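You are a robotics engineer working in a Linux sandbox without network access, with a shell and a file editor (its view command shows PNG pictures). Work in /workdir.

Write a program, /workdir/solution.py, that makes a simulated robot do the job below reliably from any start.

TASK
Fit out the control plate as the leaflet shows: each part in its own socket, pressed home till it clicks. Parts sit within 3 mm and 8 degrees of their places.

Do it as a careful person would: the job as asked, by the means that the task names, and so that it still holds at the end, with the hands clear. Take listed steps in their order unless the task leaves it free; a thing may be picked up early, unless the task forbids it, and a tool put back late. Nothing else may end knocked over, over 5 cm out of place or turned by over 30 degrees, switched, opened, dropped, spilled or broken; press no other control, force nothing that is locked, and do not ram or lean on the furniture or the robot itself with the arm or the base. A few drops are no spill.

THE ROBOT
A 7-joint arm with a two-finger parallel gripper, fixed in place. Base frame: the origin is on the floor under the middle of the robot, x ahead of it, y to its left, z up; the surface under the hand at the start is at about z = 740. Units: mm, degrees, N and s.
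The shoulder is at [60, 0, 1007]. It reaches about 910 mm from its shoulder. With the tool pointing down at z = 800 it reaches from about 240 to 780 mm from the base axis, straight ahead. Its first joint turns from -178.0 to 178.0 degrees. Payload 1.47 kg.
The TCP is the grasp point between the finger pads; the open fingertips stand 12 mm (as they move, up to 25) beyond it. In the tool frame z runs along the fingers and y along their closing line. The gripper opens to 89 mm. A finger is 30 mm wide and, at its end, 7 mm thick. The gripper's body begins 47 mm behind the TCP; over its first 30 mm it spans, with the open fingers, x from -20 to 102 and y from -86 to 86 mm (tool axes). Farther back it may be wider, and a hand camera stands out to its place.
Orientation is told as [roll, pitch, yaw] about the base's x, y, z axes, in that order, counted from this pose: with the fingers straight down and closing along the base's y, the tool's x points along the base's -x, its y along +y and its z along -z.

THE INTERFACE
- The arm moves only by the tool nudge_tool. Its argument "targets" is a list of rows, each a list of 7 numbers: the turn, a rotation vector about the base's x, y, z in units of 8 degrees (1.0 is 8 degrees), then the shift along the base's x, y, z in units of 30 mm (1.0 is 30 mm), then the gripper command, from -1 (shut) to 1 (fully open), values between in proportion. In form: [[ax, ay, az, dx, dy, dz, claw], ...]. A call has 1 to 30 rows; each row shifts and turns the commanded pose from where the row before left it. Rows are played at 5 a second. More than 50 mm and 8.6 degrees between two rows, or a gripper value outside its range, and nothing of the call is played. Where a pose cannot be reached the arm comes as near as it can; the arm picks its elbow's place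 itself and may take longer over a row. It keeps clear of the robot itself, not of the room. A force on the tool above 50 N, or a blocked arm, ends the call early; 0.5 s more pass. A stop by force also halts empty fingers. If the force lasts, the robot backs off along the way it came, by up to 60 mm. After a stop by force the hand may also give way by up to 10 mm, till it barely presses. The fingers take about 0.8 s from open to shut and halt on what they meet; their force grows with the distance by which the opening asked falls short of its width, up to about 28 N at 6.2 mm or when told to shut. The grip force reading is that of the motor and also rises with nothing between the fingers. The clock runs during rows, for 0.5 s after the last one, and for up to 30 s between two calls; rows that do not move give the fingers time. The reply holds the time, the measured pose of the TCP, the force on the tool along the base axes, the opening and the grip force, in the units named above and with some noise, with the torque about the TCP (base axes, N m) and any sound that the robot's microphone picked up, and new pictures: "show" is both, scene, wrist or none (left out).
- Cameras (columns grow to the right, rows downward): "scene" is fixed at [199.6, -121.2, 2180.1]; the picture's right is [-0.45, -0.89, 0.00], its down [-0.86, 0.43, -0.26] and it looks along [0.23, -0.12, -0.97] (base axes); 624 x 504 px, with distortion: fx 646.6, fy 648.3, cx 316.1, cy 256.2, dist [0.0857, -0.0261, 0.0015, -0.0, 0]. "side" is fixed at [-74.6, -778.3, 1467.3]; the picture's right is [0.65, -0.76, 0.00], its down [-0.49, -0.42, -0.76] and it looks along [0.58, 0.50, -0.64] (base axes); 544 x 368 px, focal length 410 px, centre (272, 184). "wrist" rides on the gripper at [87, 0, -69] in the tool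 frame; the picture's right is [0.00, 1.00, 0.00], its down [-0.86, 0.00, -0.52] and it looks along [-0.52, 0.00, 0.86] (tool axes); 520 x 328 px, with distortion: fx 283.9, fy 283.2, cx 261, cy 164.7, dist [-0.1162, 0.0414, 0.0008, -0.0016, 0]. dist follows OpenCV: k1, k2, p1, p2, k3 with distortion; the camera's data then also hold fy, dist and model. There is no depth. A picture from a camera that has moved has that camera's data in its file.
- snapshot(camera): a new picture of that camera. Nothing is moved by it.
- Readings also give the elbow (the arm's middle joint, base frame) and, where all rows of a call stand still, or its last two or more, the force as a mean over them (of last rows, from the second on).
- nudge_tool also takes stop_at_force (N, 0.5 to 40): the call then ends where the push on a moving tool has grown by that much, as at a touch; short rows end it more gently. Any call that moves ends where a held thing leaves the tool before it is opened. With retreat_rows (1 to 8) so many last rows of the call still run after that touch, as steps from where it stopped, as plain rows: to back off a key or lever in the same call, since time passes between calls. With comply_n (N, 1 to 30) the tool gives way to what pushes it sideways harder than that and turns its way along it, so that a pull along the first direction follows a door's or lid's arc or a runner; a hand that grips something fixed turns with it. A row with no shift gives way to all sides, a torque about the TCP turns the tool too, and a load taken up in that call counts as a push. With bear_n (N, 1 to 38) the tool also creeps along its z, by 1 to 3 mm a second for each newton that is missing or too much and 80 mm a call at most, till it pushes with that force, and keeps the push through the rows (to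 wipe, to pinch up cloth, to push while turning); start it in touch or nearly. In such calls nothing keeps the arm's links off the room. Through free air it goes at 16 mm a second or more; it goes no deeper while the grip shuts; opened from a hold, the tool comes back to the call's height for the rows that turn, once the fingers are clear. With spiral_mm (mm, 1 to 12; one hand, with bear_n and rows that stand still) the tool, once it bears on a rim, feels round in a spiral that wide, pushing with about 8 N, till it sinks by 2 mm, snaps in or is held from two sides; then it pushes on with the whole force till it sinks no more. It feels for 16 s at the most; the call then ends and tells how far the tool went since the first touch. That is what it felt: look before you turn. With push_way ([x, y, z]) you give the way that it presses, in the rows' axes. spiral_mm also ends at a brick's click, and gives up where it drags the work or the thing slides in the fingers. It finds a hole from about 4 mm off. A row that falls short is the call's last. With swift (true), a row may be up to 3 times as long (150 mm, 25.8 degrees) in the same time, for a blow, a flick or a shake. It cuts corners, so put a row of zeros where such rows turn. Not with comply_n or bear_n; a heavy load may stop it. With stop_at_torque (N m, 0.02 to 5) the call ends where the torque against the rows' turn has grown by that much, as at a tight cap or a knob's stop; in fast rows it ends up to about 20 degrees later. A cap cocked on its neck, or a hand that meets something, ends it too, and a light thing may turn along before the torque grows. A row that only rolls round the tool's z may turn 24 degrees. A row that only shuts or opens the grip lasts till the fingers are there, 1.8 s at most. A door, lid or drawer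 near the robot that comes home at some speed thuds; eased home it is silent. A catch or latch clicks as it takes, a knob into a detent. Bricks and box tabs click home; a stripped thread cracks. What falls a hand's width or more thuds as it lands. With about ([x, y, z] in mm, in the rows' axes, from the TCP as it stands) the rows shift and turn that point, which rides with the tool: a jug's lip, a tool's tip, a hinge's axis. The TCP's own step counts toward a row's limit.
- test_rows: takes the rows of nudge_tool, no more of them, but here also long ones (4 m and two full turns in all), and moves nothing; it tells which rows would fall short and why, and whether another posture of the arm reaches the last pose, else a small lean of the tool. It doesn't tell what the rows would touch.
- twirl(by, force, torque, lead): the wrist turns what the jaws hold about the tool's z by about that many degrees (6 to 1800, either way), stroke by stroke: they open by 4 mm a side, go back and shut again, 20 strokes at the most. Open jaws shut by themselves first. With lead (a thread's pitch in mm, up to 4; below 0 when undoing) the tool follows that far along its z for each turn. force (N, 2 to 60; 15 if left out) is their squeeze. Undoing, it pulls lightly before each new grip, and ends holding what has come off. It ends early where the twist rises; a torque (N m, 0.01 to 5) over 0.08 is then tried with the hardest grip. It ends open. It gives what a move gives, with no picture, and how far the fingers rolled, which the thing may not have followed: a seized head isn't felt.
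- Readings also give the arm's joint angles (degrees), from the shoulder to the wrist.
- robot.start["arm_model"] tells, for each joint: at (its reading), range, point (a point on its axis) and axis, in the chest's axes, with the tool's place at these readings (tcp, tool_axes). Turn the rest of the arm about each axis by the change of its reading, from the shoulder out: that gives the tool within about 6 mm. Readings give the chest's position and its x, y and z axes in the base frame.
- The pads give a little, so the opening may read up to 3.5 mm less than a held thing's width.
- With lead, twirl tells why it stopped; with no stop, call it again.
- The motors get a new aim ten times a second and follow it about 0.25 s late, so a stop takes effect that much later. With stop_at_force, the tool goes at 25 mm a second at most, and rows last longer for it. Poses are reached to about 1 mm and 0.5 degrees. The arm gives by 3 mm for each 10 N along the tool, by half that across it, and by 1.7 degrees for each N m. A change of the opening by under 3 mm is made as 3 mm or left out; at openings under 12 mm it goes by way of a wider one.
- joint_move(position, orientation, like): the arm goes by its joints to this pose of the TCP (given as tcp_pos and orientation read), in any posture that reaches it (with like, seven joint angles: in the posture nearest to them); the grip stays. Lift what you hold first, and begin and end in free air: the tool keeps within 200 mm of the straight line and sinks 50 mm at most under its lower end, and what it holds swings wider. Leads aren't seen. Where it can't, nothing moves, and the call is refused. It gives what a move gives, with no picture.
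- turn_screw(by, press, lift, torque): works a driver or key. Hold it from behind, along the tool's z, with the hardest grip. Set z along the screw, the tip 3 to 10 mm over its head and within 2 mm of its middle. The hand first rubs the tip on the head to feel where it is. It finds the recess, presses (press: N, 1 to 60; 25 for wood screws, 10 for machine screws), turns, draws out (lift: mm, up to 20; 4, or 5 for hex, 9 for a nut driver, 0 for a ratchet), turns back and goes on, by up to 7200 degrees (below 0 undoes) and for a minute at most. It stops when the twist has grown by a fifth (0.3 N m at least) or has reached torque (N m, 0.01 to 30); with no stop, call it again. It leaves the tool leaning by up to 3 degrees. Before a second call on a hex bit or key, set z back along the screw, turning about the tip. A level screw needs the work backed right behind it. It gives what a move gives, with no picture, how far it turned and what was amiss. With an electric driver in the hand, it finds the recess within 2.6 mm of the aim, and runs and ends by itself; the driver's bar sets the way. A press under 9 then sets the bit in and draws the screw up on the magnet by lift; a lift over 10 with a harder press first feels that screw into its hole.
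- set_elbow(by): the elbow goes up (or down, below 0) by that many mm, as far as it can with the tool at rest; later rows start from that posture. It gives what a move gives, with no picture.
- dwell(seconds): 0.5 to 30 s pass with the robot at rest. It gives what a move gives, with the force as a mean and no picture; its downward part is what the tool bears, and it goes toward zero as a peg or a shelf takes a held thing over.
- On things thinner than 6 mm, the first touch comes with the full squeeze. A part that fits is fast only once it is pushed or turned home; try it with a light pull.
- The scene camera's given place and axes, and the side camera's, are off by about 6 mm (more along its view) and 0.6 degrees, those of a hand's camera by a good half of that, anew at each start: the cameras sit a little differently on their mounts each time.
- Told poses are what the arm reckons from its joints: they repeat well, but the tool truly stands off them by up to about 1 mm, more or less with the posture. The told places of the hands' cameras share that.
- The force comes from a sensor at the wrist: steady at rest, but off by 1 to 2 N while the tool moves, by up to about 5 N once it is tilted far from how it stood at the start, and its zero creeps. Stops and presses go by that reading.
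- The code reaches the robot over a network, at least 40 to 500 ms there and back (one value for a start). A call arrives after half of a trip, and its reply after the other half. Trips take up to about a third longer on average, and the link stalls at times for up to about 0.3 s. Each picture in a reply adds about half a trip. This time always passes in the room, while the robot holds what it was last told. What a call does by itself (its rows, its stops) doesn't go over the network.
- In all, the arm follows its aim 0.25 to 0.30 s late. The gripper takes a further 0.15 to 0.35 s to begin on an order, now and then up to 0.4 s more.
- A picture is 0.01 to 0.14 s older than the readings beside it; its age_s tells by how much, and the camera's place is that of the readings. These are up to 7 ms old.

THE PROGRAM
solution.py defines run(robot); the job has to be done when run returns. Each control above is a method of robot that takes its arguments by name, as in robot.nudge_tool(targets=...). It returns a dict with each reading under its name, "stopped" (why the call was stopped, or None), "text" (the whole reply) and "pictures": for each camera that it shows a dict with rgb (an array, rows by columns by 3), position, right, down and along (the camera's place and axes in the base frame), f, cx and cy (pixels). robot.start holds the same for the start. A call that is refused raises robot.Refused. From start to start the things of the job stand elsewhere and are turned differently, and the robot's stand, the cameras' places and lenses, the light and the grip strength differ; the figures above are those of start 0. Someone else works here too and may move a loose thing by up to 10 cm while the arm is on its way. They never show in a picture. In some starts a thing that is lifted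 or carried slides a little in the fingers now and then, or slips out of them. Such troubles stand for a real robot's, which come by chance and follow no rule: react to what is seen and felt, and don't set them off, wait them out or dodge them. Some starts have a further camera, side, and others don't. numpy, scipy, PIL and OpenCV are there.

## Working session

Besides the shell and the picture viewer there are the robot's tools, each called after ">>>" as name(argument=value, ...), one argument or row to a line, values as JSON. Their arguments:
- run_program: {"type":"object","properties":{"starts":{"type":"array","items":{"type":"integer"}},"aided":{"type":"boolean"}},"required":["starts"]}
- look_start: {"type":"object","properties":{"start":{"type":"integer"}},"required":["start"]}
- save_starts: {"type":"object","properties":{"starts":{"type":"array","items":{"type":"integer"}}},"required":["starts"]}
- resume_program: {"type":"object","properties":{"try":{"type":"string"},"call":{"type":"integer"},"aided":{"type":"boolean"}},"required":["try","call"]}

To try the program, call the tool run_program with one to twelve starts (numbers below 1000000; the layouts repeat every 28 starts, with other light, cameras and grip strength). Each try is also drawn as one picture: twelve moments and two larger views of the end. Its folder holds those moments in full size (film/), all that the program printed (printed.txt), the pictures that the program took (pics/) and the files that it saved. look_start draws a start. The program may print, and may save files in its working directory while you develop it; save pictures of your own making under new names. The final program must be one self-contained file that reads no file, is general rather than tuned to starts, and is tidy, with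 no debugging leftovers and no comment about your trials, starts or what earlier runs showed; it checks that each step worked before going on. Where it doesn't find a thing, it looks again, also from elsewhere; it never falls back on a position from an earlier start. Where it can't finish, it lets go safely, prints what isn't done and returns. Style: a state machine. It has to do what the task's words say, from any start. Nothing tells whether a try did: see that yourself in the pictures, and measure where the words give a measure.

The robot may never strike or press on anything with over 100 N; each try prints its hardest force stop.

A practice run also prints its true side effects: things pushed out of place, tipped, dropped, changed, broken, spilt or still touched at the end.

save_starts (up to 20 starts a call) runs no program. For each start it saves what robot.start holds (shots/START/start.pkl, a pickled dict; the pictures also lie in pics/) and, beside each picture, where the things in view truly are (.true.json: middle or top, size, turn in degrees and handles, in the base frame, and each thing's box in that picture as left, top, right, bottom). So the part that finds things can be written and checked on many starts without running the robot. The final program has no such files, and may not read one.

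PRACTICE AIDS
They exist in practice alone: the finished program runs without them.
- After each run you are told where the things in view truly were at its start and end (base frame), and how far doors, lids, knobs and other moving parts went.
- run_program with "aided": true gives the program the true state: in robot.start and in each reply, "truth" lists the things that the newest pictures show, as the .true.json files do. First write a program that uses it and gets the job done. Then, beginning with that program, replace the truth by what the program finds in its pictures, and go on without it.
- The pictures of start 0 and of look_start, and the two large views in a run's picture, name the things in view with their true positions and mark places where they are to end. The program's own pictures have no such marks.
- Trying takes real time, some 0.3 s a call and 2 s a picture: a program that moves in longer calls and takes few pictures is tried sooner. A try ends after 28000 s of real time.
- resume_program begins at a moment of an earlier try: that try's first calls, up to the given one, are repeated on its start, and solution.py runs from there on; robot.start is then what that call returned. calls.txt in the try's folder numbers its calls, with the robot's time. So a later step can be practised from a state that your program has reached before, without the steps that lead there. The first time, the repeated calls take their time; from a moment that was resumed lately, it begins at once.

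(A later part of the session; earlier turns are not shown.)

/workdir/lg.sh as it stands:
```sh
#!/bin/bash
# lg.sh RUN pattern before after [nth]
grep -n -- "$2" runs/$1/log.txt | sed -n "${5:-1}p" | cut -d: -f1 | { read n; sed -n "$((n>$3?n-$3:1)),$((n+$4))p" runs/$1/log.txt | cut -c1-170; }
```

```bash
cd /workdir && cat src/h_plan.py
```

```text
# ------------------------------------------------------------------ what stands where, and how to move among it

PLATE_BERTH = 45.0
LIFT = 14.0
HOVER = 50.0


class Room:
    """The bench with the plate, the parts and whatever else stands on it."""

    def __init__(self, kinematics):
        self.kinematics = kinematics
        self.bench, self.plate, self.chart = NOMINAL_BENCH, None, None
        self.parts = leaflet_parts()
        self.holders = [Thing("plug block", block_model(True), bare=block_model(False)), Thing("fuse cradle", cradle_model(), alike=180)]
        self.fixtures, self.strangers = bench_fixtures(), []

    def known(self, without=None):
        return [thing for thing in self.holders + self.parts if thing.at is not None and thing is not without]

    def obstacles(self, without=None):
        boxes = [thing.box() for thing in self.known(without)]
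        return Obstacles(self.strangers + self.fixture_boxes() + PLATE.boxes(self.plate) + boxes, self.bench)

    def fitted(self):
        return [part for part in self.parts if part.fitted]

    def in_block(self, card):
        """Whether a pose of the card is the one in which its block holds it."""
        block = self.holders[0].at
        return block is not None and np.linalg.norm(apply(card, -CARD_IN_BLOCK) - block[:3, 3]) < 20

    def place_plate(self, at):
        self.plate = flat_pose(*at[:2, 3], self.bench, heading(at[:3, 0]))
        for part in self.fitted():
            part.at = self.plate @ part.seat

    def fixture_boxes(self):
        return [box for fixture in self.fixtures if fixture.at is not None for box in fixture.boxes()]

    def fixed_boxes(self):
        return self.fixture_boxes() + PLATE.boxes(self.plate) + [part.box() for part in self.fitted()]

    def scenery(self, without=None):
        fixtures = [(fixture.model, fixture.at) for fixture in self.fixtures if fixture.at is not None]
        return [(PLATE, self.plate), *fixtures] + [(thing.bare or thing.model, thing.at) for thing in self.known(without)]

    def assembly(self):
        """One model of the plate with the parts fitted so far."""
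        return Model(PLATE.pieces + [(apply(part.seat, corners), paint) for part in self.fitted()
                                     for corners, paint in part.model.pieces if np.ptp(corners, axis=0).max() > 10])

    def resting(self, model, xy, rotation):
        """The pose of a model that rests on the bench with its middle over a point."""
        lowest = (model.hull @ rotation[2]).min()
        return pose((*(np.asarray(xy) - (rotation @ model.middle)[:2]), self.bench - lowest), rotation)

    def over_goal(self, part, move):
        """The part's pose where carrying it ends."""
        return shifted(self.plate @ move.goal, Z * (part.depth + 7)) if move.fits else shifted(move.goal, Z * 12)

    def gates(self, place):
        """The points just outside the plate's side and end that are nearest to a place."""
        x, y, _ = apply(inverse(self.plate), place)
        end, side = PLATE.high[:2] + PLATE_BERTH
        return apply(self.plate, [(x, np.copysign(side, y), 0), (np.copysign(end, x), y, 0)])

    def free_spots(self, part, obstacles):
        """Clear places to set a part down: roomy ones on its way that the arm reaches well come first."""
        spots = self.chart.spots()
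        space = obstacles.beside(np.column_stack([spots, np.full(len(spots), self.bench + 8)]))
        space -= np.linalg.norm(part.model.high[:2])
        reach = np.linalg.norm(spots - self.kinematics.shoulder[:2], axis=1)
        gate = self.gates(apply(self.plate, part.seat[:3, 3]))[0]
        way = np.linalg.norm(spots - part.at[:2, 3], axis=1) + np.linalg.norm(spots - gate[:2], axis=1)
        merit = np.minimum(space, 70) - 0.3 * np.maximum(np.abs(reach - 500) - 90, 0) - 0.06 * way
        chosen = []
        for k in np.argsort(-merit):
            if space[k] > 18 and all(np.linalg.norm(spots[k] - other) > 60 for other in chosen):
                chosen.append(spots[k])
        return chosen[:10]

    def viewpoint(self, target, distance, facing, leans):
        """A pose from which the hand's camera sees a point clear of the fingers, as near
        as can be to this facing and to the first of the leans."""
        obstacles = self.obstacles()
        options = itertools.product(enumerate(leans), range(-165, 181, 15))
        for (_, lean), spin in sorted(options, key=lambda option: 40 * option[0][0] + abs(option[1])):
            tool = hand_pose(target, facing + spin, lean)
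            tool = shifted(tool, -tool[:3, :3] @ (CAMERA_PLACE + distance * turn(Y, -23) @ Z))
            joints = self.kinematics.solve(tool, 8.0)
            if (joints is not None and tool[2, 3] > self.bench + 85 and obstacles.around_hand(tool, FULL_OPENING) > 10
                    and obstacles.around_arm(*self.kinematics.forward(joints)[1:]) > 5):
                return tool
        return None

    def tracks(self, start, goal, obstacles):
        """Lines of points for carrying a part between two places, as (cost, points between them).
        A stretch costs more where it does not lead over the bare bench."""
        corners = [(*((PLATE.high[:2] + PLATE_BERTH) * signs), 0) for signs in itertools.product((1, -1), repeat=2)]
        nodes = np.vstack([start, goal, self.gates(start), self.gates(goal), apply(self.plate, corners)])
        nodes[:, 2] = self.bench + 8
        legs = nodes[None] - nodes[:, None]
        points = (nodes[:, None, None] + np.linspace(0, 1, 25)[:, None] * legs[:, :, None]).reshape(-1, 3)
        weights = 1 + 5 * (obstacles.beside(points) < 20) + 30 * (self.chart.inland(points) < 35)
        costs = np.linalg.norm(legs, axis=2) * weights.reshape(len(nodes), len(nodes), -1).mean(2) + 40
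        tracks = [(sum(costs[leg] for leg in itertools.pairwise((0, *way, 1))), nodes[list(way)])
                  for count in range(4) for way in itertools.permutations(range(2, len(nodes)), count)]
        return [tracks[0], *sorted((track for track in tracks if track[0] < tracks[0][0]), key=lambda t: t[0])[:5]]

    def route(self, joints, goal, opening, obstacles, load=np.zeros((0, 3))):
        """A clear way to a pose: how far to rise first, and the postures from there on.
        `load` holds points of what is carried, in the tool's frame."""
        solve, forward = self.kinematics.solve, self.kinematics.forward
        points = np.vstack([HAND_BODY, finger_points(round(opening)), load])
        start, last = forward(joints)[0], solve(goal)
        if last is None:
            return None

        def level_of(tool):
            return apply(tool, points)[:, 2].min() - self.bench

        def levelled(tool, level):
            return shifted(tool, Z * (level - level_of(tool)))

        def raised(tool, level):
            higher = (shifted(tool, Z * height) for height in np.arange(level - level_of(tool), 0, -15))
            return next((at for at in higher if solve(at) is not None), tool)

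        def drawn_in(tool, level):
            out = tool[:3, 3] * (1, 1, 0)
            inward = unit(out) * (np.clip(np.linalg.norm(out), 380, 520) - np.linalg.norm(out))
            return levelled(shifted(tool, inward), max(level, level_of(tool)))

        def straightened(postures):
            """The same way with further postures, which keep the tool to straight lines and to its level."""
            passed = postures[:1]
            for a, b in itertools.pairwise(postures):
                ends = forward(a)[0], forward(b)[0]
                for share in np.linspace(0, 1, int(np.abs(b - a).max() / 22) + 2)[1:-1]:
                    place = (1 - share) * ends[0][:3, 3] + share * ends[1][:3, 3]
                    level = (1 - share) * level_of(ends[0]) + share * level_of(ends[1])
                    passed.append(solve(levelled(pose(place, forward(a + share * (b - a))[0][:3, :3]), level)))
                passed.append(b)
            return [q for q in passed if q is not None]

        def along(track, level):
            lengths = np.cumsum(np.linalg.norm(np.diff([start[:3, 3], *track, goal[:3, 3]], axis=0)[:, :2], axis=1))
            return [levelled(pose(place, forward(joints + (last - joints) * length / lengths[-1])[0][:3, :3]), level)
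                    for place, length in zip(track, lengths)]

        def clear(postures):
            ends = [apply(forward(q)[0], points) for q in (postures[0], postures[-1])]
            rooms = [max(obstacles.distance(end) - 1, 3) for end in ends]
            floor = min(12, *(end[:, 2].min() - self.bench - 1 for end in ends))
            for a, b in itertools.pairwise(postures):
                for q in np.linspace(a, b, int(np.abs(b - a).max() / 2.5) + 2):
                    tool, *links = forward(q)
                    now = apply(tool, points)
                    wanted = min(18, *(room + 0.08 * np.abs(now - end).max() for room, end in zip(rooms, ends)))
                    if (obstacles.distance(now) < wanted or now[:, 2].min() < self.bench + floor
                            or obstacles.around_arm(*links) < 0):
                        return False
            return True

        if len(load):
            ways = [(cost + 5 * level, track, level) for cost, track in self.tracks(start[:3, 3], goal[:3, 3], obstacles)
                    for level in (25, 40, 55, 70, 90, 130)]
            ways = [way[1:] for way in sorted(ways, key=lambda way: way[0])]
        else:
            ways = [((), level) for level in (90, 130)]
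        for track, level in ways + [(None, 110), ((), 200), (None, 150), (None, 200), ((), 290), (None, 290)]:
            between = [drawn_in(tool, level) for tool in (start, goal)] if track is None else along(track, level)
            tools = [raised(start, level), *between, raised(goal, level)]
            postures = [joints if tool is start else solve(tool) for tool in tools]
            if all(q is not None for q in postures) and (clear(postures) or clear(postures := straightened(postures))):
                self.way = (level, len(postures), "in" if track is None else apply(inverse(self.plate), np.array([start[:3, 3], *track, goal[:3, 3]]))[:, :2].round().astype(int).tolist())  #dbg
                return tools[0][2, 3] - start[2, 3], postures
        return None


@dataclass
class Move:
    """One pick and place: the tool in the part's frame, the openings before, on and after it,
    and where the part goes: on the plate if it `fits`, else in the base frame."""

    hand: np.ndarray
    opening: float
    width: float
    release: float
    goal: np.ndarray
    fits: bool


class Planner:
    """Finds the next move of a part. One that cannot be fitted as it lies is first set down
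    within easy reach, or stood upright there."""

    LEANS = sorted(range(-45, 71, 5), key=lambda lean: abs(lean - 1))

    def __init__(self, room, part):
        self.room, self.part, self.kinematics = room, part, room.kinematics
        self.obstacles = room.obstacles(part)
        self.spots = room.free_spots(part, self.obstacles)
        self.margin, self.seatings = 2.5, []

    def plan(self, joints, aside=False):
        """The best move that the arm can get to from a posture; if `aside`, one that ends on the bench."""
        part, last_resort = self.part, None
        self.seatings = list(self.seat_grasps())
        for steps, self.margin in ((0, 3.0), (1, 7.0), (2, 7.0), (0, 1.0), (1, 2.5), (2, 2.5), (3, 2.5),
                                   (0, 0.3), (1, 0.3), (2, 0.3), (3, 0.3)):
            for move in itertools.islice(self.first_moves(part.at, steps) if self.seatings and steps >= aside else (), 6):
                tool = part.at @ move.hand
                if (self.has_route(self.kinematics.solve(shifted(tool, Z * LIFT)), move)
                        and self.room.route(joints, self.hover(tool), FULL_OPENING, self.room.obstacles())):
                    if not among(tool, part.vain, 8, 20):
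                        return move
                    last_resort = last_resort or move
        return last_resort

    def hover(self, tool):
        """A pose over a grasp at which the open hand has room."""
        hovers = [shifted(tool, Z * (HOVER + more)) for more in (0, 20, 45)]
        return next((at for at in hovers if self.obstacles.around_hand(at, FULL_OPENING) > 6), hovers[0])

    def blocker(self, joints):
        """A loose part without which this one could be taken."""
        middle = apply(self.part.at, self.part.model.middle)
        near = [part for part in self.room.parts if part is not self.part and not part.fitted and part.stands
                and part.at is not None and np.linalg.norm(apply(part.at, part.model.middle) - middle) < 110]
        for other in sorted(near, key=lambda part: gap(part.at, self.part.at)[0]):
            at, other.at = other.at, None
            freed = Planner(self.room, self.part).plan(joints)
            other.at = at
            if freed and Planner(self.room, other).plan(joints, aside=True):
                return other
        return None

    def has_route(self, joints, move):
        goal = self.room.over_goal(self.part, move) @ move.hand
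        return joints is not None and self.room.route(joints, goal, move.width, self.obstacles, self.part.load(move.hand))

    def first_moves(self, at, steps):
        """The moves after which the part can be fitted with so many set-downs in all."""
        if steps == 0:
            yield from self.fittings(at)
            return
        for up in self.next_rests(at, steps):
            for hand, opening, width in itertools.islice(self.picks(at, up), 3):
                moves = (Move(hand, opening, width, release, goal, False)
                         for goal, release in itertools.islice(self.places(hand, width, up), 12)
                         if not among(goal, [at], 30, 25) and any(self.first_moves(goal, steps - 1)))
                yield from itertools.islice(moves, 2)

    def next_rests(self, at, steps):
        """The sides that may be upward after the first of so many set-downs.
        A fallen card can rest on its faces and on its sides."""
        if not self.part.stands:
            return [X, Y, -Y, -X][:2 + steps] * bool(at[2, 2] <= 0.98)
        rests = sorted((Z, X, -X, Y, -Y, -Z), key=lambda up: -up @ at[2, :3])
        return [up for up in [up for up in rests[1:5] if up[2] > rests[0][2]] + rests[:1] if 1 - up[2] < steps]

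    def space(self, tool, opening, width):
        """The least room that the hand has on its way down to a pose and as it shuts there."""
        for height in (0, 50):
            joints = self.kinematics.solve(shifted(tool, Z * height), 7.0)
            if joints is None or self.obstacles.around_arm(*self.kinematics.forward(joints)[1:]) < 0:
                return -np.inf
        if apply(tool, finger_points(round(width)))[:, 2].min() < self.room.bench + 0.3:
            return -np.inf
        stations = [(0, width)] + [(height, opening) for height in (0, 10, 22, 45)]
        return min(self.obstacles.around_hand(shifted(tool, Z * h), o) for h, o in stations)

    def widest(self, tool, width, extras, margin):
        """The first of the openings that has room at a pose, or None."""
        for extra in extras:
            opening = min(width + extra, FULL_OPENING)
            space = self.space(tool, opening, width)
            if space >= margin:
                return opening
            if space < -12:
                break
        return None

    def opening(self, tool, width):
        return self.widest(tool, width, (20, 13, 8) if self.margin > 0.5 else (8, 4), self.margin)

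    def release(self, tool, width):
        """How far the fingers can open at the socket, or None where they have no room there."""
        return (self.widest(tool, width, (12, 8), 2.5) or width + 4) if self.space(tool, width + 4, width) > 0.5 else None

    def seat_grasps(self):
        """The grasps that have room at the socket: (tool on the part, width, seat, release, merit)."""
        part, plate = self.part, self.room.plate
        ways = [X] if not part.stands else [X, Y] if part.axis is None else [Y]
        for lean, closing, side, spin in itertools.product([0] if part.stands else self.LEANS, ways, (1, -1),
                                                           range(0, 360, part.alike)):
            seat = part.seat @ pose(rotation=turn(Z, spin))
            width = part.width(closing)
            y = side * (turn(Z, -spin) @ closing if part.axis is Z else closing)
            rotation = np.column_stack([np.cross(y, -Z), y, -Z]) @ turn(Y, lean)
            hand = pose(Z * part.tips - rotation[:, 2] * tip_reach(width), rotation)
            tool = plate @ seat @ hand
            if release := self.release(tool, width):
                merit = min(self.space(tool, width + 4, width), 5) - 0.13 * width - abs(lean) - self.wrist_cost(tool)
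                yield hand, width, seat, release, merit

    def wrist_cost(self, tool):
        roll = abs(self.kinematics.solve(tool)[6])
        return 0.005 * roll + 0.1 * max(roll - 140, 0)

    def fittings(self, at):
        """The moves that take the part straight into its socket, the best first.
        The card alone is righted on the way."""
        options, part = [], self.part
        if not part.stands and at[2, 2] <= 0.98:
            return (Move(hand, opening, width, release, part.seat, True) for hand, opening, width in self.picks(at, Z)
                    if (release := self.release(self.room.plate @ part.seat @ hand, width)))
        for hand, width, seat, release, merit in self.seatings if at[2, 2] > 0.98 else ():
            opening = self.opening(at @ hand, width)
            if opening:
                options.append((merit + 0.1 * opening - self.wrist_cost(at @ hand), Move(hand, opening, width, release, seat, True)))
        return [move for _, move in sorted(options, key=lambda option: -option[0])]

    def picks(self, at, up):
        """Grasps of the part as it lies with which it can be set down with `up` upward."""
        part, now = self.part, at[2, :3]
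        closings = [c for c in part.closings(at) if abs(c @ up) < 0.01]
        options = []
        for closing, side, lean in itertools.product(closings, (1, -1), self.LEANS):
            y = side * closing
            z = turn(y, lean) @ unit(y * (y @ now) - now)
            after = np.degrees(np.arctan2(np.cross(y, z) @ up, -z @ up))
            if -45.1 < after < 70.1:
                strain = max(max(a - 1, -1.7 * a) for a in (lean, after))
                options.append((strain + 0.1 * part.width(closing) + 25 * abs(closing[2]), np.column_stack([np.cross(y, z), y, z])))
        floors = [(way, (part.model.hull @ way).min()) for way in (now, up)]
        for _, rotation in sorted(options, key=lambda option: option[0]):
            width = part.width(rotation[:, 1])
            if self.kinematics.solve(at @ pose(part.body.mean(1) - 20 * rotation[:, 2], rotation)) is None:
                continue
            for lift in (2.5, 6, 10, 15):
                hand = self.pad_place(rotation, width, floors, lift)
                opening = hand is not None and self.opening(at @ hand, width)
                if opening:
                    yield hand, opening, width
                    break

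    def pad_place(self, rotation, width, floors, lift):
        """The tool's pose on the part that gives the pads the best hold and keeps the fingertips
        `lift` above each floor, given as (up, level) in the part's frame."""
        face, axes = self.part.face(rotation[:, 1]), rotation[:, ::2]
        middle = face.mean(0)
        face = (face - middle) @ axes
        tips = np.stack(np.meshgrid(np.arange(-20, 20.5), np.arange(-16, 14.5, 0.5)), -1).reshape(-1, 2)
        for up, level in floors:
            corner = FINGER_HALF_WIDTH * abs(rotation[:, 0] @ up) + (width / 2 + 17) * abs(rotation[:, 1] @ up)
            tips = tips[(middle + tips @ axes.T) @ up - corner > level + lift]
        if not len(tips):
            return None
        off = face - tips[:, None]
        held = (np.abs(off[..., 0]) < FINGER_HALF_WIDTH - 1) & (off[..., 1] < -1) & (off[..., 1] > -30)
        centre = np.linalg.norm(held @ face, axis=1) / np.maximum(held.sum(1), 1)
        k = np.argmax(held.mean(1) - 0.02 * centre - 0.002 * np.abs(tips[:, 0]) + 0.004 * tips[:, 1])
        if held[k].mean() < 0.12 or centre[k] > 16:
            return None
        return pose(middle + axes @ tips[k] - rotation[:, 2] * tip_reach(width), rotation)

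    def places(self, hand, width, up):
        """Poses on the bench, with `up` upward, in which this grasp can leave the part."""
        across = unit(up * (up @ hand[:3, 1]) - hand[:3, 1])
        level = np.array([np.cross(across, up), across, up])
        for spot in self.spots:
            outward = heading(spot - self.kinematics.shoulder[:2])
            for facing in (0, 35, -35, 70, -70, 110, -110, 150, -150):
                goal = self.room.resting(self.part.model, spot, turn(Z, outward + facing) @ level)
                release = self.widest(goal @ hand, width, (20, 13), self.margin + 3)
                if release and not among(goal, self.part.former, 30, 25):
                    yield goal, release

    def way_down(self, joints, hand, width):
        """A move from a posture that sets the held part down on any face, upright if it can be."""
        for up in (Z, X, -X, Y, -Y, -Z):
            if abs(up @ hand[:3, 1]) < 0.2 and (self.part.stands or abs(up[2]) < 0.5):
                for goal, release in itertools.islice(self.places(hand, width, up), 5):
                    move = Move(hand, release, width, release, goal, False)
                    if self.has_route(joints, move):
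                        return move
        return None
```

```bash
cd /workdir && ./lg.sh 022_start100 "not gripped" 12 14 | cut -c1-170; echo; ./lg.sh 022_start103 "not gripped" 12 14 | cut -c1-170
```

```text
** flame card: fitted
179 #94 CHOOSE flame card
179 #94 FIND orange relay
   v 24 find
   found [-4.2 2.27 0.11] 179.66 up [ 1. -0. 0.] 0.63 0.94 rival -0.03 key 
184 #97 PLAN orange relay
   move [ 493. -443. 751.] 0 48.0 28.0 48.0 (0, array([ 479., -440.]))
184 #97 APPROACH orange relay
   v 25 approach
   found [-0.4 0.45 0.01] 0.35 up [ 1. -0. 0.] 0.76 0.78 rival -1.54 key 
192 #100 GRASP orange relay
   grip [-0.29 -0.12 -0.21] 0.0 19.8 [ 0.2 -0.5 0.7]
** orange relay: not gripped as meant
205 #107 FIND orange relay
   v 26 find
   found [-38.83 -62.61 0.03] 3.38 up [1. 0. 0.] 0.59 0.92 rival -0.0 key 
   v 27 key
   found [-0. 0.46 -0.15] 0.6 up [1. 0. 0.] 0.68 0.88 rival -0.05 key 0.05
221 #115 PLAN orange relay
   move [ 454. -503. 751.] 0 48.0 28.0 48.0 (0, array([ 479., -440.]))
221 #115 APPROACH orange relay
   v 28 approach
   found [-0.35 0.19 0.13] 0.46 up [1. 0. 0.] 0.76 0.78 rival -1.54 key 
227 #118 GRASP orange relay
   grip [-0.27 -0.32 0.57] 28.1 25.2 [ 0.2 -0.3 0.5]
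237 #123 CARRY orange relay
   route (25, 2, [[418, -113], [332, -128]])

** orange relay: fitted
250 #151 CHOOSE orange relay
250 #151 FIND blue relay
   v 30 find
   found [-0.59 -0.67 0.06] 6.12 up [1. 0. 0.] 0.62 0.95 rival -0.08 key 
255 #154 PLAN blue relay
   move [ 508. -317. 751.] -30 48.0 28.0 48.0 (60, array([ 480., -335.]))
255 #154 APPROACH blue relay
   v 31 approach
   found [-0.44 0.26 -0.13] 0.12 up [1. 0. 0.] 0.75 0.89 rival -1.65 key 0.5
262 #158 GRASP blue relay
   grip [-0.18 -0.34 0.15] 0.0 21.4 [ 0.1 0.2 -0.3]
** blue relay: not gripped as meant
274 #164 FIND blue relay
   v 32 find
   found [-22.9 83.01 0.13] 4.0 up [1. 0. 0.] 0.67 0.76 rival -0.09 key 
   v 33 key
   found [ 0.31 0.02 -0.34] 0.56 up [ 1. -0. -0.01] 0.74 0.8 rival -0.09 key 0.02
286 #173 PLAN blue relay
   move [ 485. -232. 751.] 60 48.0 28.0 48.0 (-30, array([ 465., -290.]))
286 #173 APPROACH blue relay
   v 34 approach
   found [-0.41 -0.01 0.1 ] 0.19 up [ 1. -0. -0.01] 0.72 0.96 rival -1.68 key 
304 #184 GRASP blue relay
   grip [-0.35 0.53 0.56] 28.1 28.0 [ 0.2 0.5 -0.1]
313 #190 CARRY blue relay
   route (25, 8, [[154, -148], [223, -117]])
```

```bash
cd /workdir && sed -n 28,100p src/a_geom.py; cat src/c_hand.py src/d_view.py
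```

```text
    return v / np.maximum(np.linalg.norm(v, axis=-1, keepdims=True), 1e-12)


def wrap(angle, period=360.0):
    return (angle + period / 2) % period - period / 2


def turn(axis, degrees):
    """The rotation matrix about a unit axis."""
    return cv2.Rodrigues(np.asarray(axis, float) * np.radians(degrees))[0]


def turn_vector(rotation):
    """A rotation matrix as a rotation vector in degrees."""
    return np.degrees(Rotation.from_matrix(rotation).as_rotvec())


def pose(position=(0, 0, 0), rotation=None):
    t = np.eye(4)
    t[:3, 3] = position
    if rotation is not None:
        t[:3, :3] = rotation
    return t


def flat_pose(x, y, z, yaw):
    return pose((x, y, z), turn(Z, yaw))


def inverse(t):
    return pose(-t[:3, :3].T @ t[:3, 3], t[:3, :3].T)


def apply(t, points):
    return np.asarray(points, float) @ t[:3, :3].T + t[:3, 3]


def shifted(t, by):
    return pose(t[:3, 3] + by, t[:3, :3])


def heading(v):
    return np.degrees(np.arctan2(v[1], v[0]))


def direction(degrees):
    return np.array([np.cos(np.radians(degrees)), np.sin(np.radians(degrees)), 0.0])


def angle_between(a, b):
    return np.degrees(np.arccos(np.clip(unit(a) @ unit(b), -1, 1)))


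def twist(v):
    """The pose for a small motion: a shift in mm, then a rotation vector in radians."""
    return pose(v[:3], cv2.Rodrigues(np.asarray(v[3:6], float))[0])


def gap(a, b):
    """How far two poses are apart, in mm and in degrees."""
    return np.linalg.norm(a[:3, 3] - b[:3, 3]), np.linalg.norm(turn_vector(a[:3, :3] @ b[:3, :3].T))


def among(at, poses, mm, degrees):
    """Whether a pose is about the same as one of the others."""
    return any(np.less(gap(at, other), (mm, degrees)).all() for other in poses)


def hand_pose(position, facing, lean=0.0):
    """The tool pointing down with its camera side towards the heading `facing`;
    a positive lean lifts the camera side."""
    x = direction(facing)
    rotation = np.column_stack([x, np.cross(-Z, x), -Z])
# ------------------------------------------------------------------ the hand's shape and clearance

FULL_OPENING = 88.8
FINGER_HALF_WIDTH = 15.0
CAMERA_PLACE = np.array([87.0, 0.0, -69.0])
CAMERA_TILT = 31.15
FAR = 30.0
BODY_MARGIN = 4.0


def tip_reach(opening):
    """How far the fingertips stand beyond the TCP; they swing on links of 55 mm."""
    return np.sqrt(55.0 ** 2 - (opening / 2 - 8.93) ** 2) - 30.04


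def shell(low, high, step):
    """Points on the surface of a box."""
    axes = [np.linspace(a, b, max(2, int(np.ceil((b - a) / step)) + 1)) for a, b in zip(low, high)]
    grid = np.stack(np.meshgrid(*axes), -1).reshape(-1, 3)
    return grid[(np.isclose(grid, low) | np.isclose(grid, high)).any(1)]


def hand_body():
    housing = shell((-1, -50, -150), (1, 50, -47), 14)
    housing = np.vstack([housing, housing * (0.5, 1, 1)])
    housing[:, 0] *= np.interp(housing[:, 2], (-150, -47), (37, 21))
    camera = shell((-14, -14, -25), (14, 14, 1), 10) @ turn(Y, -CAMERA_TILT).T + CAMERA_PLACE
    bracket = np.linspace((33, 0, -118), (78, 0, -88), 5)
    ring = np.array([40 * direction(a) - z * Z for a in range(0, 360, 30) for z in (165, 195, 225, 255, 285)])
    socket = shell((-10, 38, -175), (10, 53, -155), 20)
    return np.vstack([housing, camera, bracket, ring, socket, shell((-58, -18, -120), (-33, 18, -81), 12)])


HAND_BODY = hand_body()
BALL = unit(shell((-1, -1, -1), (1, 1, 1), 0.7))


@functools.cache
def finger_points(opening):
    tip, y = tip_reach(opening), opening / 2
    knuckle = np.array([0, y + 14, tip - 45])
    elbow = np.array([0, 58 + 0.33 * opening, -40 - 0.33 * opening])
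    one = np.vstack([shell((-15, y, tip - 45), (15, y + 7, tip), 5),
                     shell((-7, y + 7, tip - 45), (7, y + 14, tip - 11), 7),
                     *[np.linspace(knuckle, elbow, 5) + (x, 4, 3) for x in (-14, 14)]])
    return np.vstack([one, one * (1, -1, 1)])


class Obstacles:
    """Boxes, each given as (pose, half sizes), that stand on the bench."""

    def __init__(self, boxes, bench):
        self.bench = bench
        self.poses, self.halves = (np.array(v) for v in zip(*boxes))
        reach = (np.abs(self.poses[:, :3, :3]) @ self.halves[:, :, None])[..., 0] + FAR
        self.low, self.high = self.poses[:, :3, 3] - reach, self.poses[:, :3, 3] + reach

    def distance(self, points):
        """How near the points come to a box, up to FAR."""
        near = np.flatnonzero((self.low < points.max(0)).all(1) & (self.high > points.min(0)).all(1))
        i, k = np.nonzero(((points[:, None] > self.low[near]) & (points[:, None] < self.high[near])).all(2))
        poses = self.poses[near[k]]
        over = np.abs(np.einsum("pi,pij->pj", points[i] - poses[:, :3, 3], poses[:, :3, :3])) - self.halves[near[k]]
        return (np.linalg.norm(np.maximum(over, 0), axis=1) + np.minimum(over.max(1), 0)).min(initial=FAR)

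    def beside(self, points):
        """For each point, how far it is from the nearest box."""
        over = np.abs((points[None] - self.poses[:, None, :3, 3]) @ self.poses[:, :3, :3]) - self.halves[:, None]
        return np.linalg.norm(np.maximum(over, 0), axis=2).min(0)

    def clearance(self, points):
        return min(self.distance(points), points[:, 2].min() - self.bench)

    def around_hand(self, tool, opening):
        """The room that the fingers have, or the hand's body with its margin if that is less."""
        return min(self.distance(apply(tool, finger_points(round(opening)))),
                   self.clearance(apply(tool, HAND_BODY)) - BODY_MARGIN)

    def around_arm(self, joint_points, joint_axes):
        """The room that the lower half of the forearm has; it is widest along the sixth joint's axis."""
        wrist, elbow = joint_points[5], joint_points[3]
        section = np.vstack([62 * BALL, 50 * BALL + 45 * joint_axes[5], 50 * BALL - 45 * joint_axes[5]])
        stations = np.linspace(wrist, (wrist + elbow) / 2, 4)
        return self.clearance((stations[:, None] + section).reshape(-1, 3)) - BODY_MARGIN
# ------------------------------------------------------------------ colours and pictures
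# Each picture is balanced so that the bench has the colour below; the paints are those of upward faces.

PAINT = {
    "bench": (120, 150, 160), "black": (48, 47, 44), "hole": (10, 10, 10), "finger": (20, 20, 20),
    "steel": (178, 177, 168), "grey": (150, 148, 148), "white": (236, 238, 231), "ivory": (228, 226, 208),
    "metal": (178, 183, 181), "clear": (164, 180, 181), "board": (45, 110, 58), "blue": (52, 90, 175),
    "orange": (238, 150, 55), "yellow": (238, 216, 74), "green": (84, 186, 100), "brown": (128, 77, 52),
    "red": (205, 42, 33), "brass": (180, 150, 75), "red glass": (205, 42, 33), "green glass": (40, 155, 67),
    "paper": (200, 196, 182), "red hollow": (90, 15, 12), "green hollow": (15, 66, 26),
}
PAINTS = list(PAINT)
PAINT_RGB = np.array(list(PAINT.values()), float)
COLOUR_AXES = np.array([[0.30, 0.50, 0.20], [1.0, -1.0, 0.0], [0.5, 0.5, -1.0]], np.float32)
PAINT_COLOURS = PAINT_RGB @ COLOUR_AXES.T


def tone(rgb):
    """Colours as a logarithmic brightness and two tints that shadows hardly change."""
    mean = rgb.mean(-1, keepdims=True)
    return np.concatenate([np.log(mean + 15), rgb @ COLOUR_AXES[1:].T / (mean + 25)], -1).astype(np.float32)


PAINT_TONES = tone(PAINT_RGB)


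def shade(paint, upward):
    """How bright a face is, against one that looks straight up."""
    side = 0.38 + 0.28 * PAINT_RGB.mean(1)[paint] / 255
    return side + (1 - side) * np.maximum(upward, 0)


def likeness(seen, rgb, darkest, brightest):
    """From 0 to 1: how well tones agree with a colour that is lit between two shades."""
    level, tint = rgb.mean(-1), tone(rgb)[..., 1:]
    strength, hue = np.linalg.norm(tint, axis=-1), unit(tint)
    off = seen[..., 1:3] - tint
    slack = 0.04 + 2.5 / (level + 10)
    misfit = ((off * hue).sum(-1) / (slack + 0.25 * strength)) ** 2
    misfit += ((off[..., 0] * hue[..., 1] - off[..., 1] * hue[..., 0]) / (slack + 0.12 * strength)) ** 2
    beyond = np.maximum(np.log(level * darkest + 15) - seen[..., 0], seen[..., 0] - np.log(level * brightest + 15))
    misfit += (np.maximum(beyond, 0) / (0.08 + 12 / (level + 10))) ** 2
    return 1 / (1 + (misfit / 3) ** 2)


def bench_likeness(seen):
    misfit = ((seen[..., 1:3] - PAINT_TONES[0, 1:]) ** 2).sum(-1) / 0.05 ** 2
    level = seen[..., 0] - PAINT_TONES[0, 0]
    misfit += (np.maximum(level - 0.1, 0) / 0.08) ** 2 + (np.minimum(level + 0.7, 0) / 0.15) ** 2
    return 1 / (1 + (misfit / 3) ** 2)


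class View:
    """A picture with its camera. The hand's camera is placed from the tool's pose,
    and `mount` corrects that place. `bench` is the bench's colour in an earlier picture.
    `screens` are the models in front of what is sought, and `light` is how much of it the fingers may leave."""

    def __init__(self, picture, tool=None, mount=np.eye(4), bench=None):
        self.rgb = np.asarray(picture["rgb"])
        self.height, self.width = self.rgb.shape[:2]
        self.f = np.array([picture["f"], picture.get("fy") or picture["f"]], float)
        self.centre = np.array([picture["cx"], picture["cy"]], float)
        self.dist = np.zeros(5) if picture.get("dist") is None else np.asarray(picture["dist"], float)
        axes = np.column_stack([picture["right"], picture["down"], picture["along"]])
        self.told = pose(picture["position"], Rotation.from_matrix(axes).as_matrix())
        self.tool = tool
        if tool is not None:
            self.told[:3, 3] = apply(tool, CAMERA_PLACE)
        self.pose = self.told @ mount
        smooth = cv2.GaussianBlur(self.rgb.astype(np.float32), (0, 0), 0.5)
        self.bench = self.bench_colour(smooth, bench)
        balanced = (smooth * (PAINT_RGB[0] / self.bench)).astype(np.float32)
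        self.colour = balanced @ COLOUR_AXES.T
        glare = np.clip((smooth.min(2, keepdims=True) - 225) / 20, 0, 1)
        self.tone = tone(cv2.GaussianBlur(np.minimum(balanced, 250) * (1 - glare) + 245 * glare, (0, 0), 0.6))
        self.screens, self.light = [], 1.0

    def bench_colour(self, image, guess):
        colours = image[::3, ::3].reshape(-1, 3)
        if guess is None:
            ahead = self.project([(x, y, NOMINAL_BENCH) for x in range(280, 760, 8) for y in range(-500, 500, 8)])
            colours = self.sample(ahead[self.inside(ahead)], image)
            cyan = -tone(colours)[:, 1:].sum(1)
            guess = np.median(colours[(cyan > np.percentile(cyan, 60)) & (cyan < np.percentile(cyan, 90))], axis=0)
        for _ in range(2):
            seen = tone(colours * (PAINT_RGB[0] / guess))
            alike = (np.abs(seen - PAINT_TONES[0]) < (0.5, 0.045, 0.045)).all(1)
            if alike.mean() > 0.06:
                guess = np.percentile(colours[alike], 58, axis=0)
        return guess

    def bend(self, n):
        k1, k2, p1, p2, k3 = self.dist
        x, y = n[..., 0], n[..., 1]
        r = np.minimum(x * x + y * y, 1.6)
        return np.stack([x * k + 2 * p1 * x * y + p2 * (r + 2 * x * x),
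                         y * k + p1 * (r + 2 * y * y) + 2 * p2 * x * y], -1)

    def pixels(self, local):
        """Where points given in the camera's frame show."""
        return self.bend(local[..., :2] / np.maximum(local[..., 2:], 1.0)) * self.f + self.centre

    def project(self, points):
        return self.pixels(apply(inverse(self.pose), points))

    def rays(self, pixels):
        wanted = (np.asarray(pixels, float) - self.centre) / self.f
        n = wanted.copy()
        for _ in range(7):
            n += wanted - self.bend(n)
        return unit(np.concatenate([n, np.ones_like(n[..., :1])], -1)) @ self.pose[:3, :3].T

    def on_plane(self, pixels, z):
        rays = self.rays(pixels)
        return self.pose[:3, 3] + rays * (z - self.pose[2, 3]) / np.minimum(rays[..., 2:], -1e-3)

    def inside(self, pixels, border=0):
        return ((pixels >= border) & (pixels <= np.array([self.width, self.height]) - 1 - border)).all(-1)

    def sample(self, pixels, image=None):
        image = self.colour if image is None else image
        p = np.asarray(pixels, np.float32)
        rows = p.reshape(len(p), -1, 2)
        out = cv2.remap(image, rows, None, cv2.INTER_LINEAR, borderMode=cv2.BORDER_REPLICATE)
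        return out.reshape(p.shape[:-1] + image.shape[2:])
```

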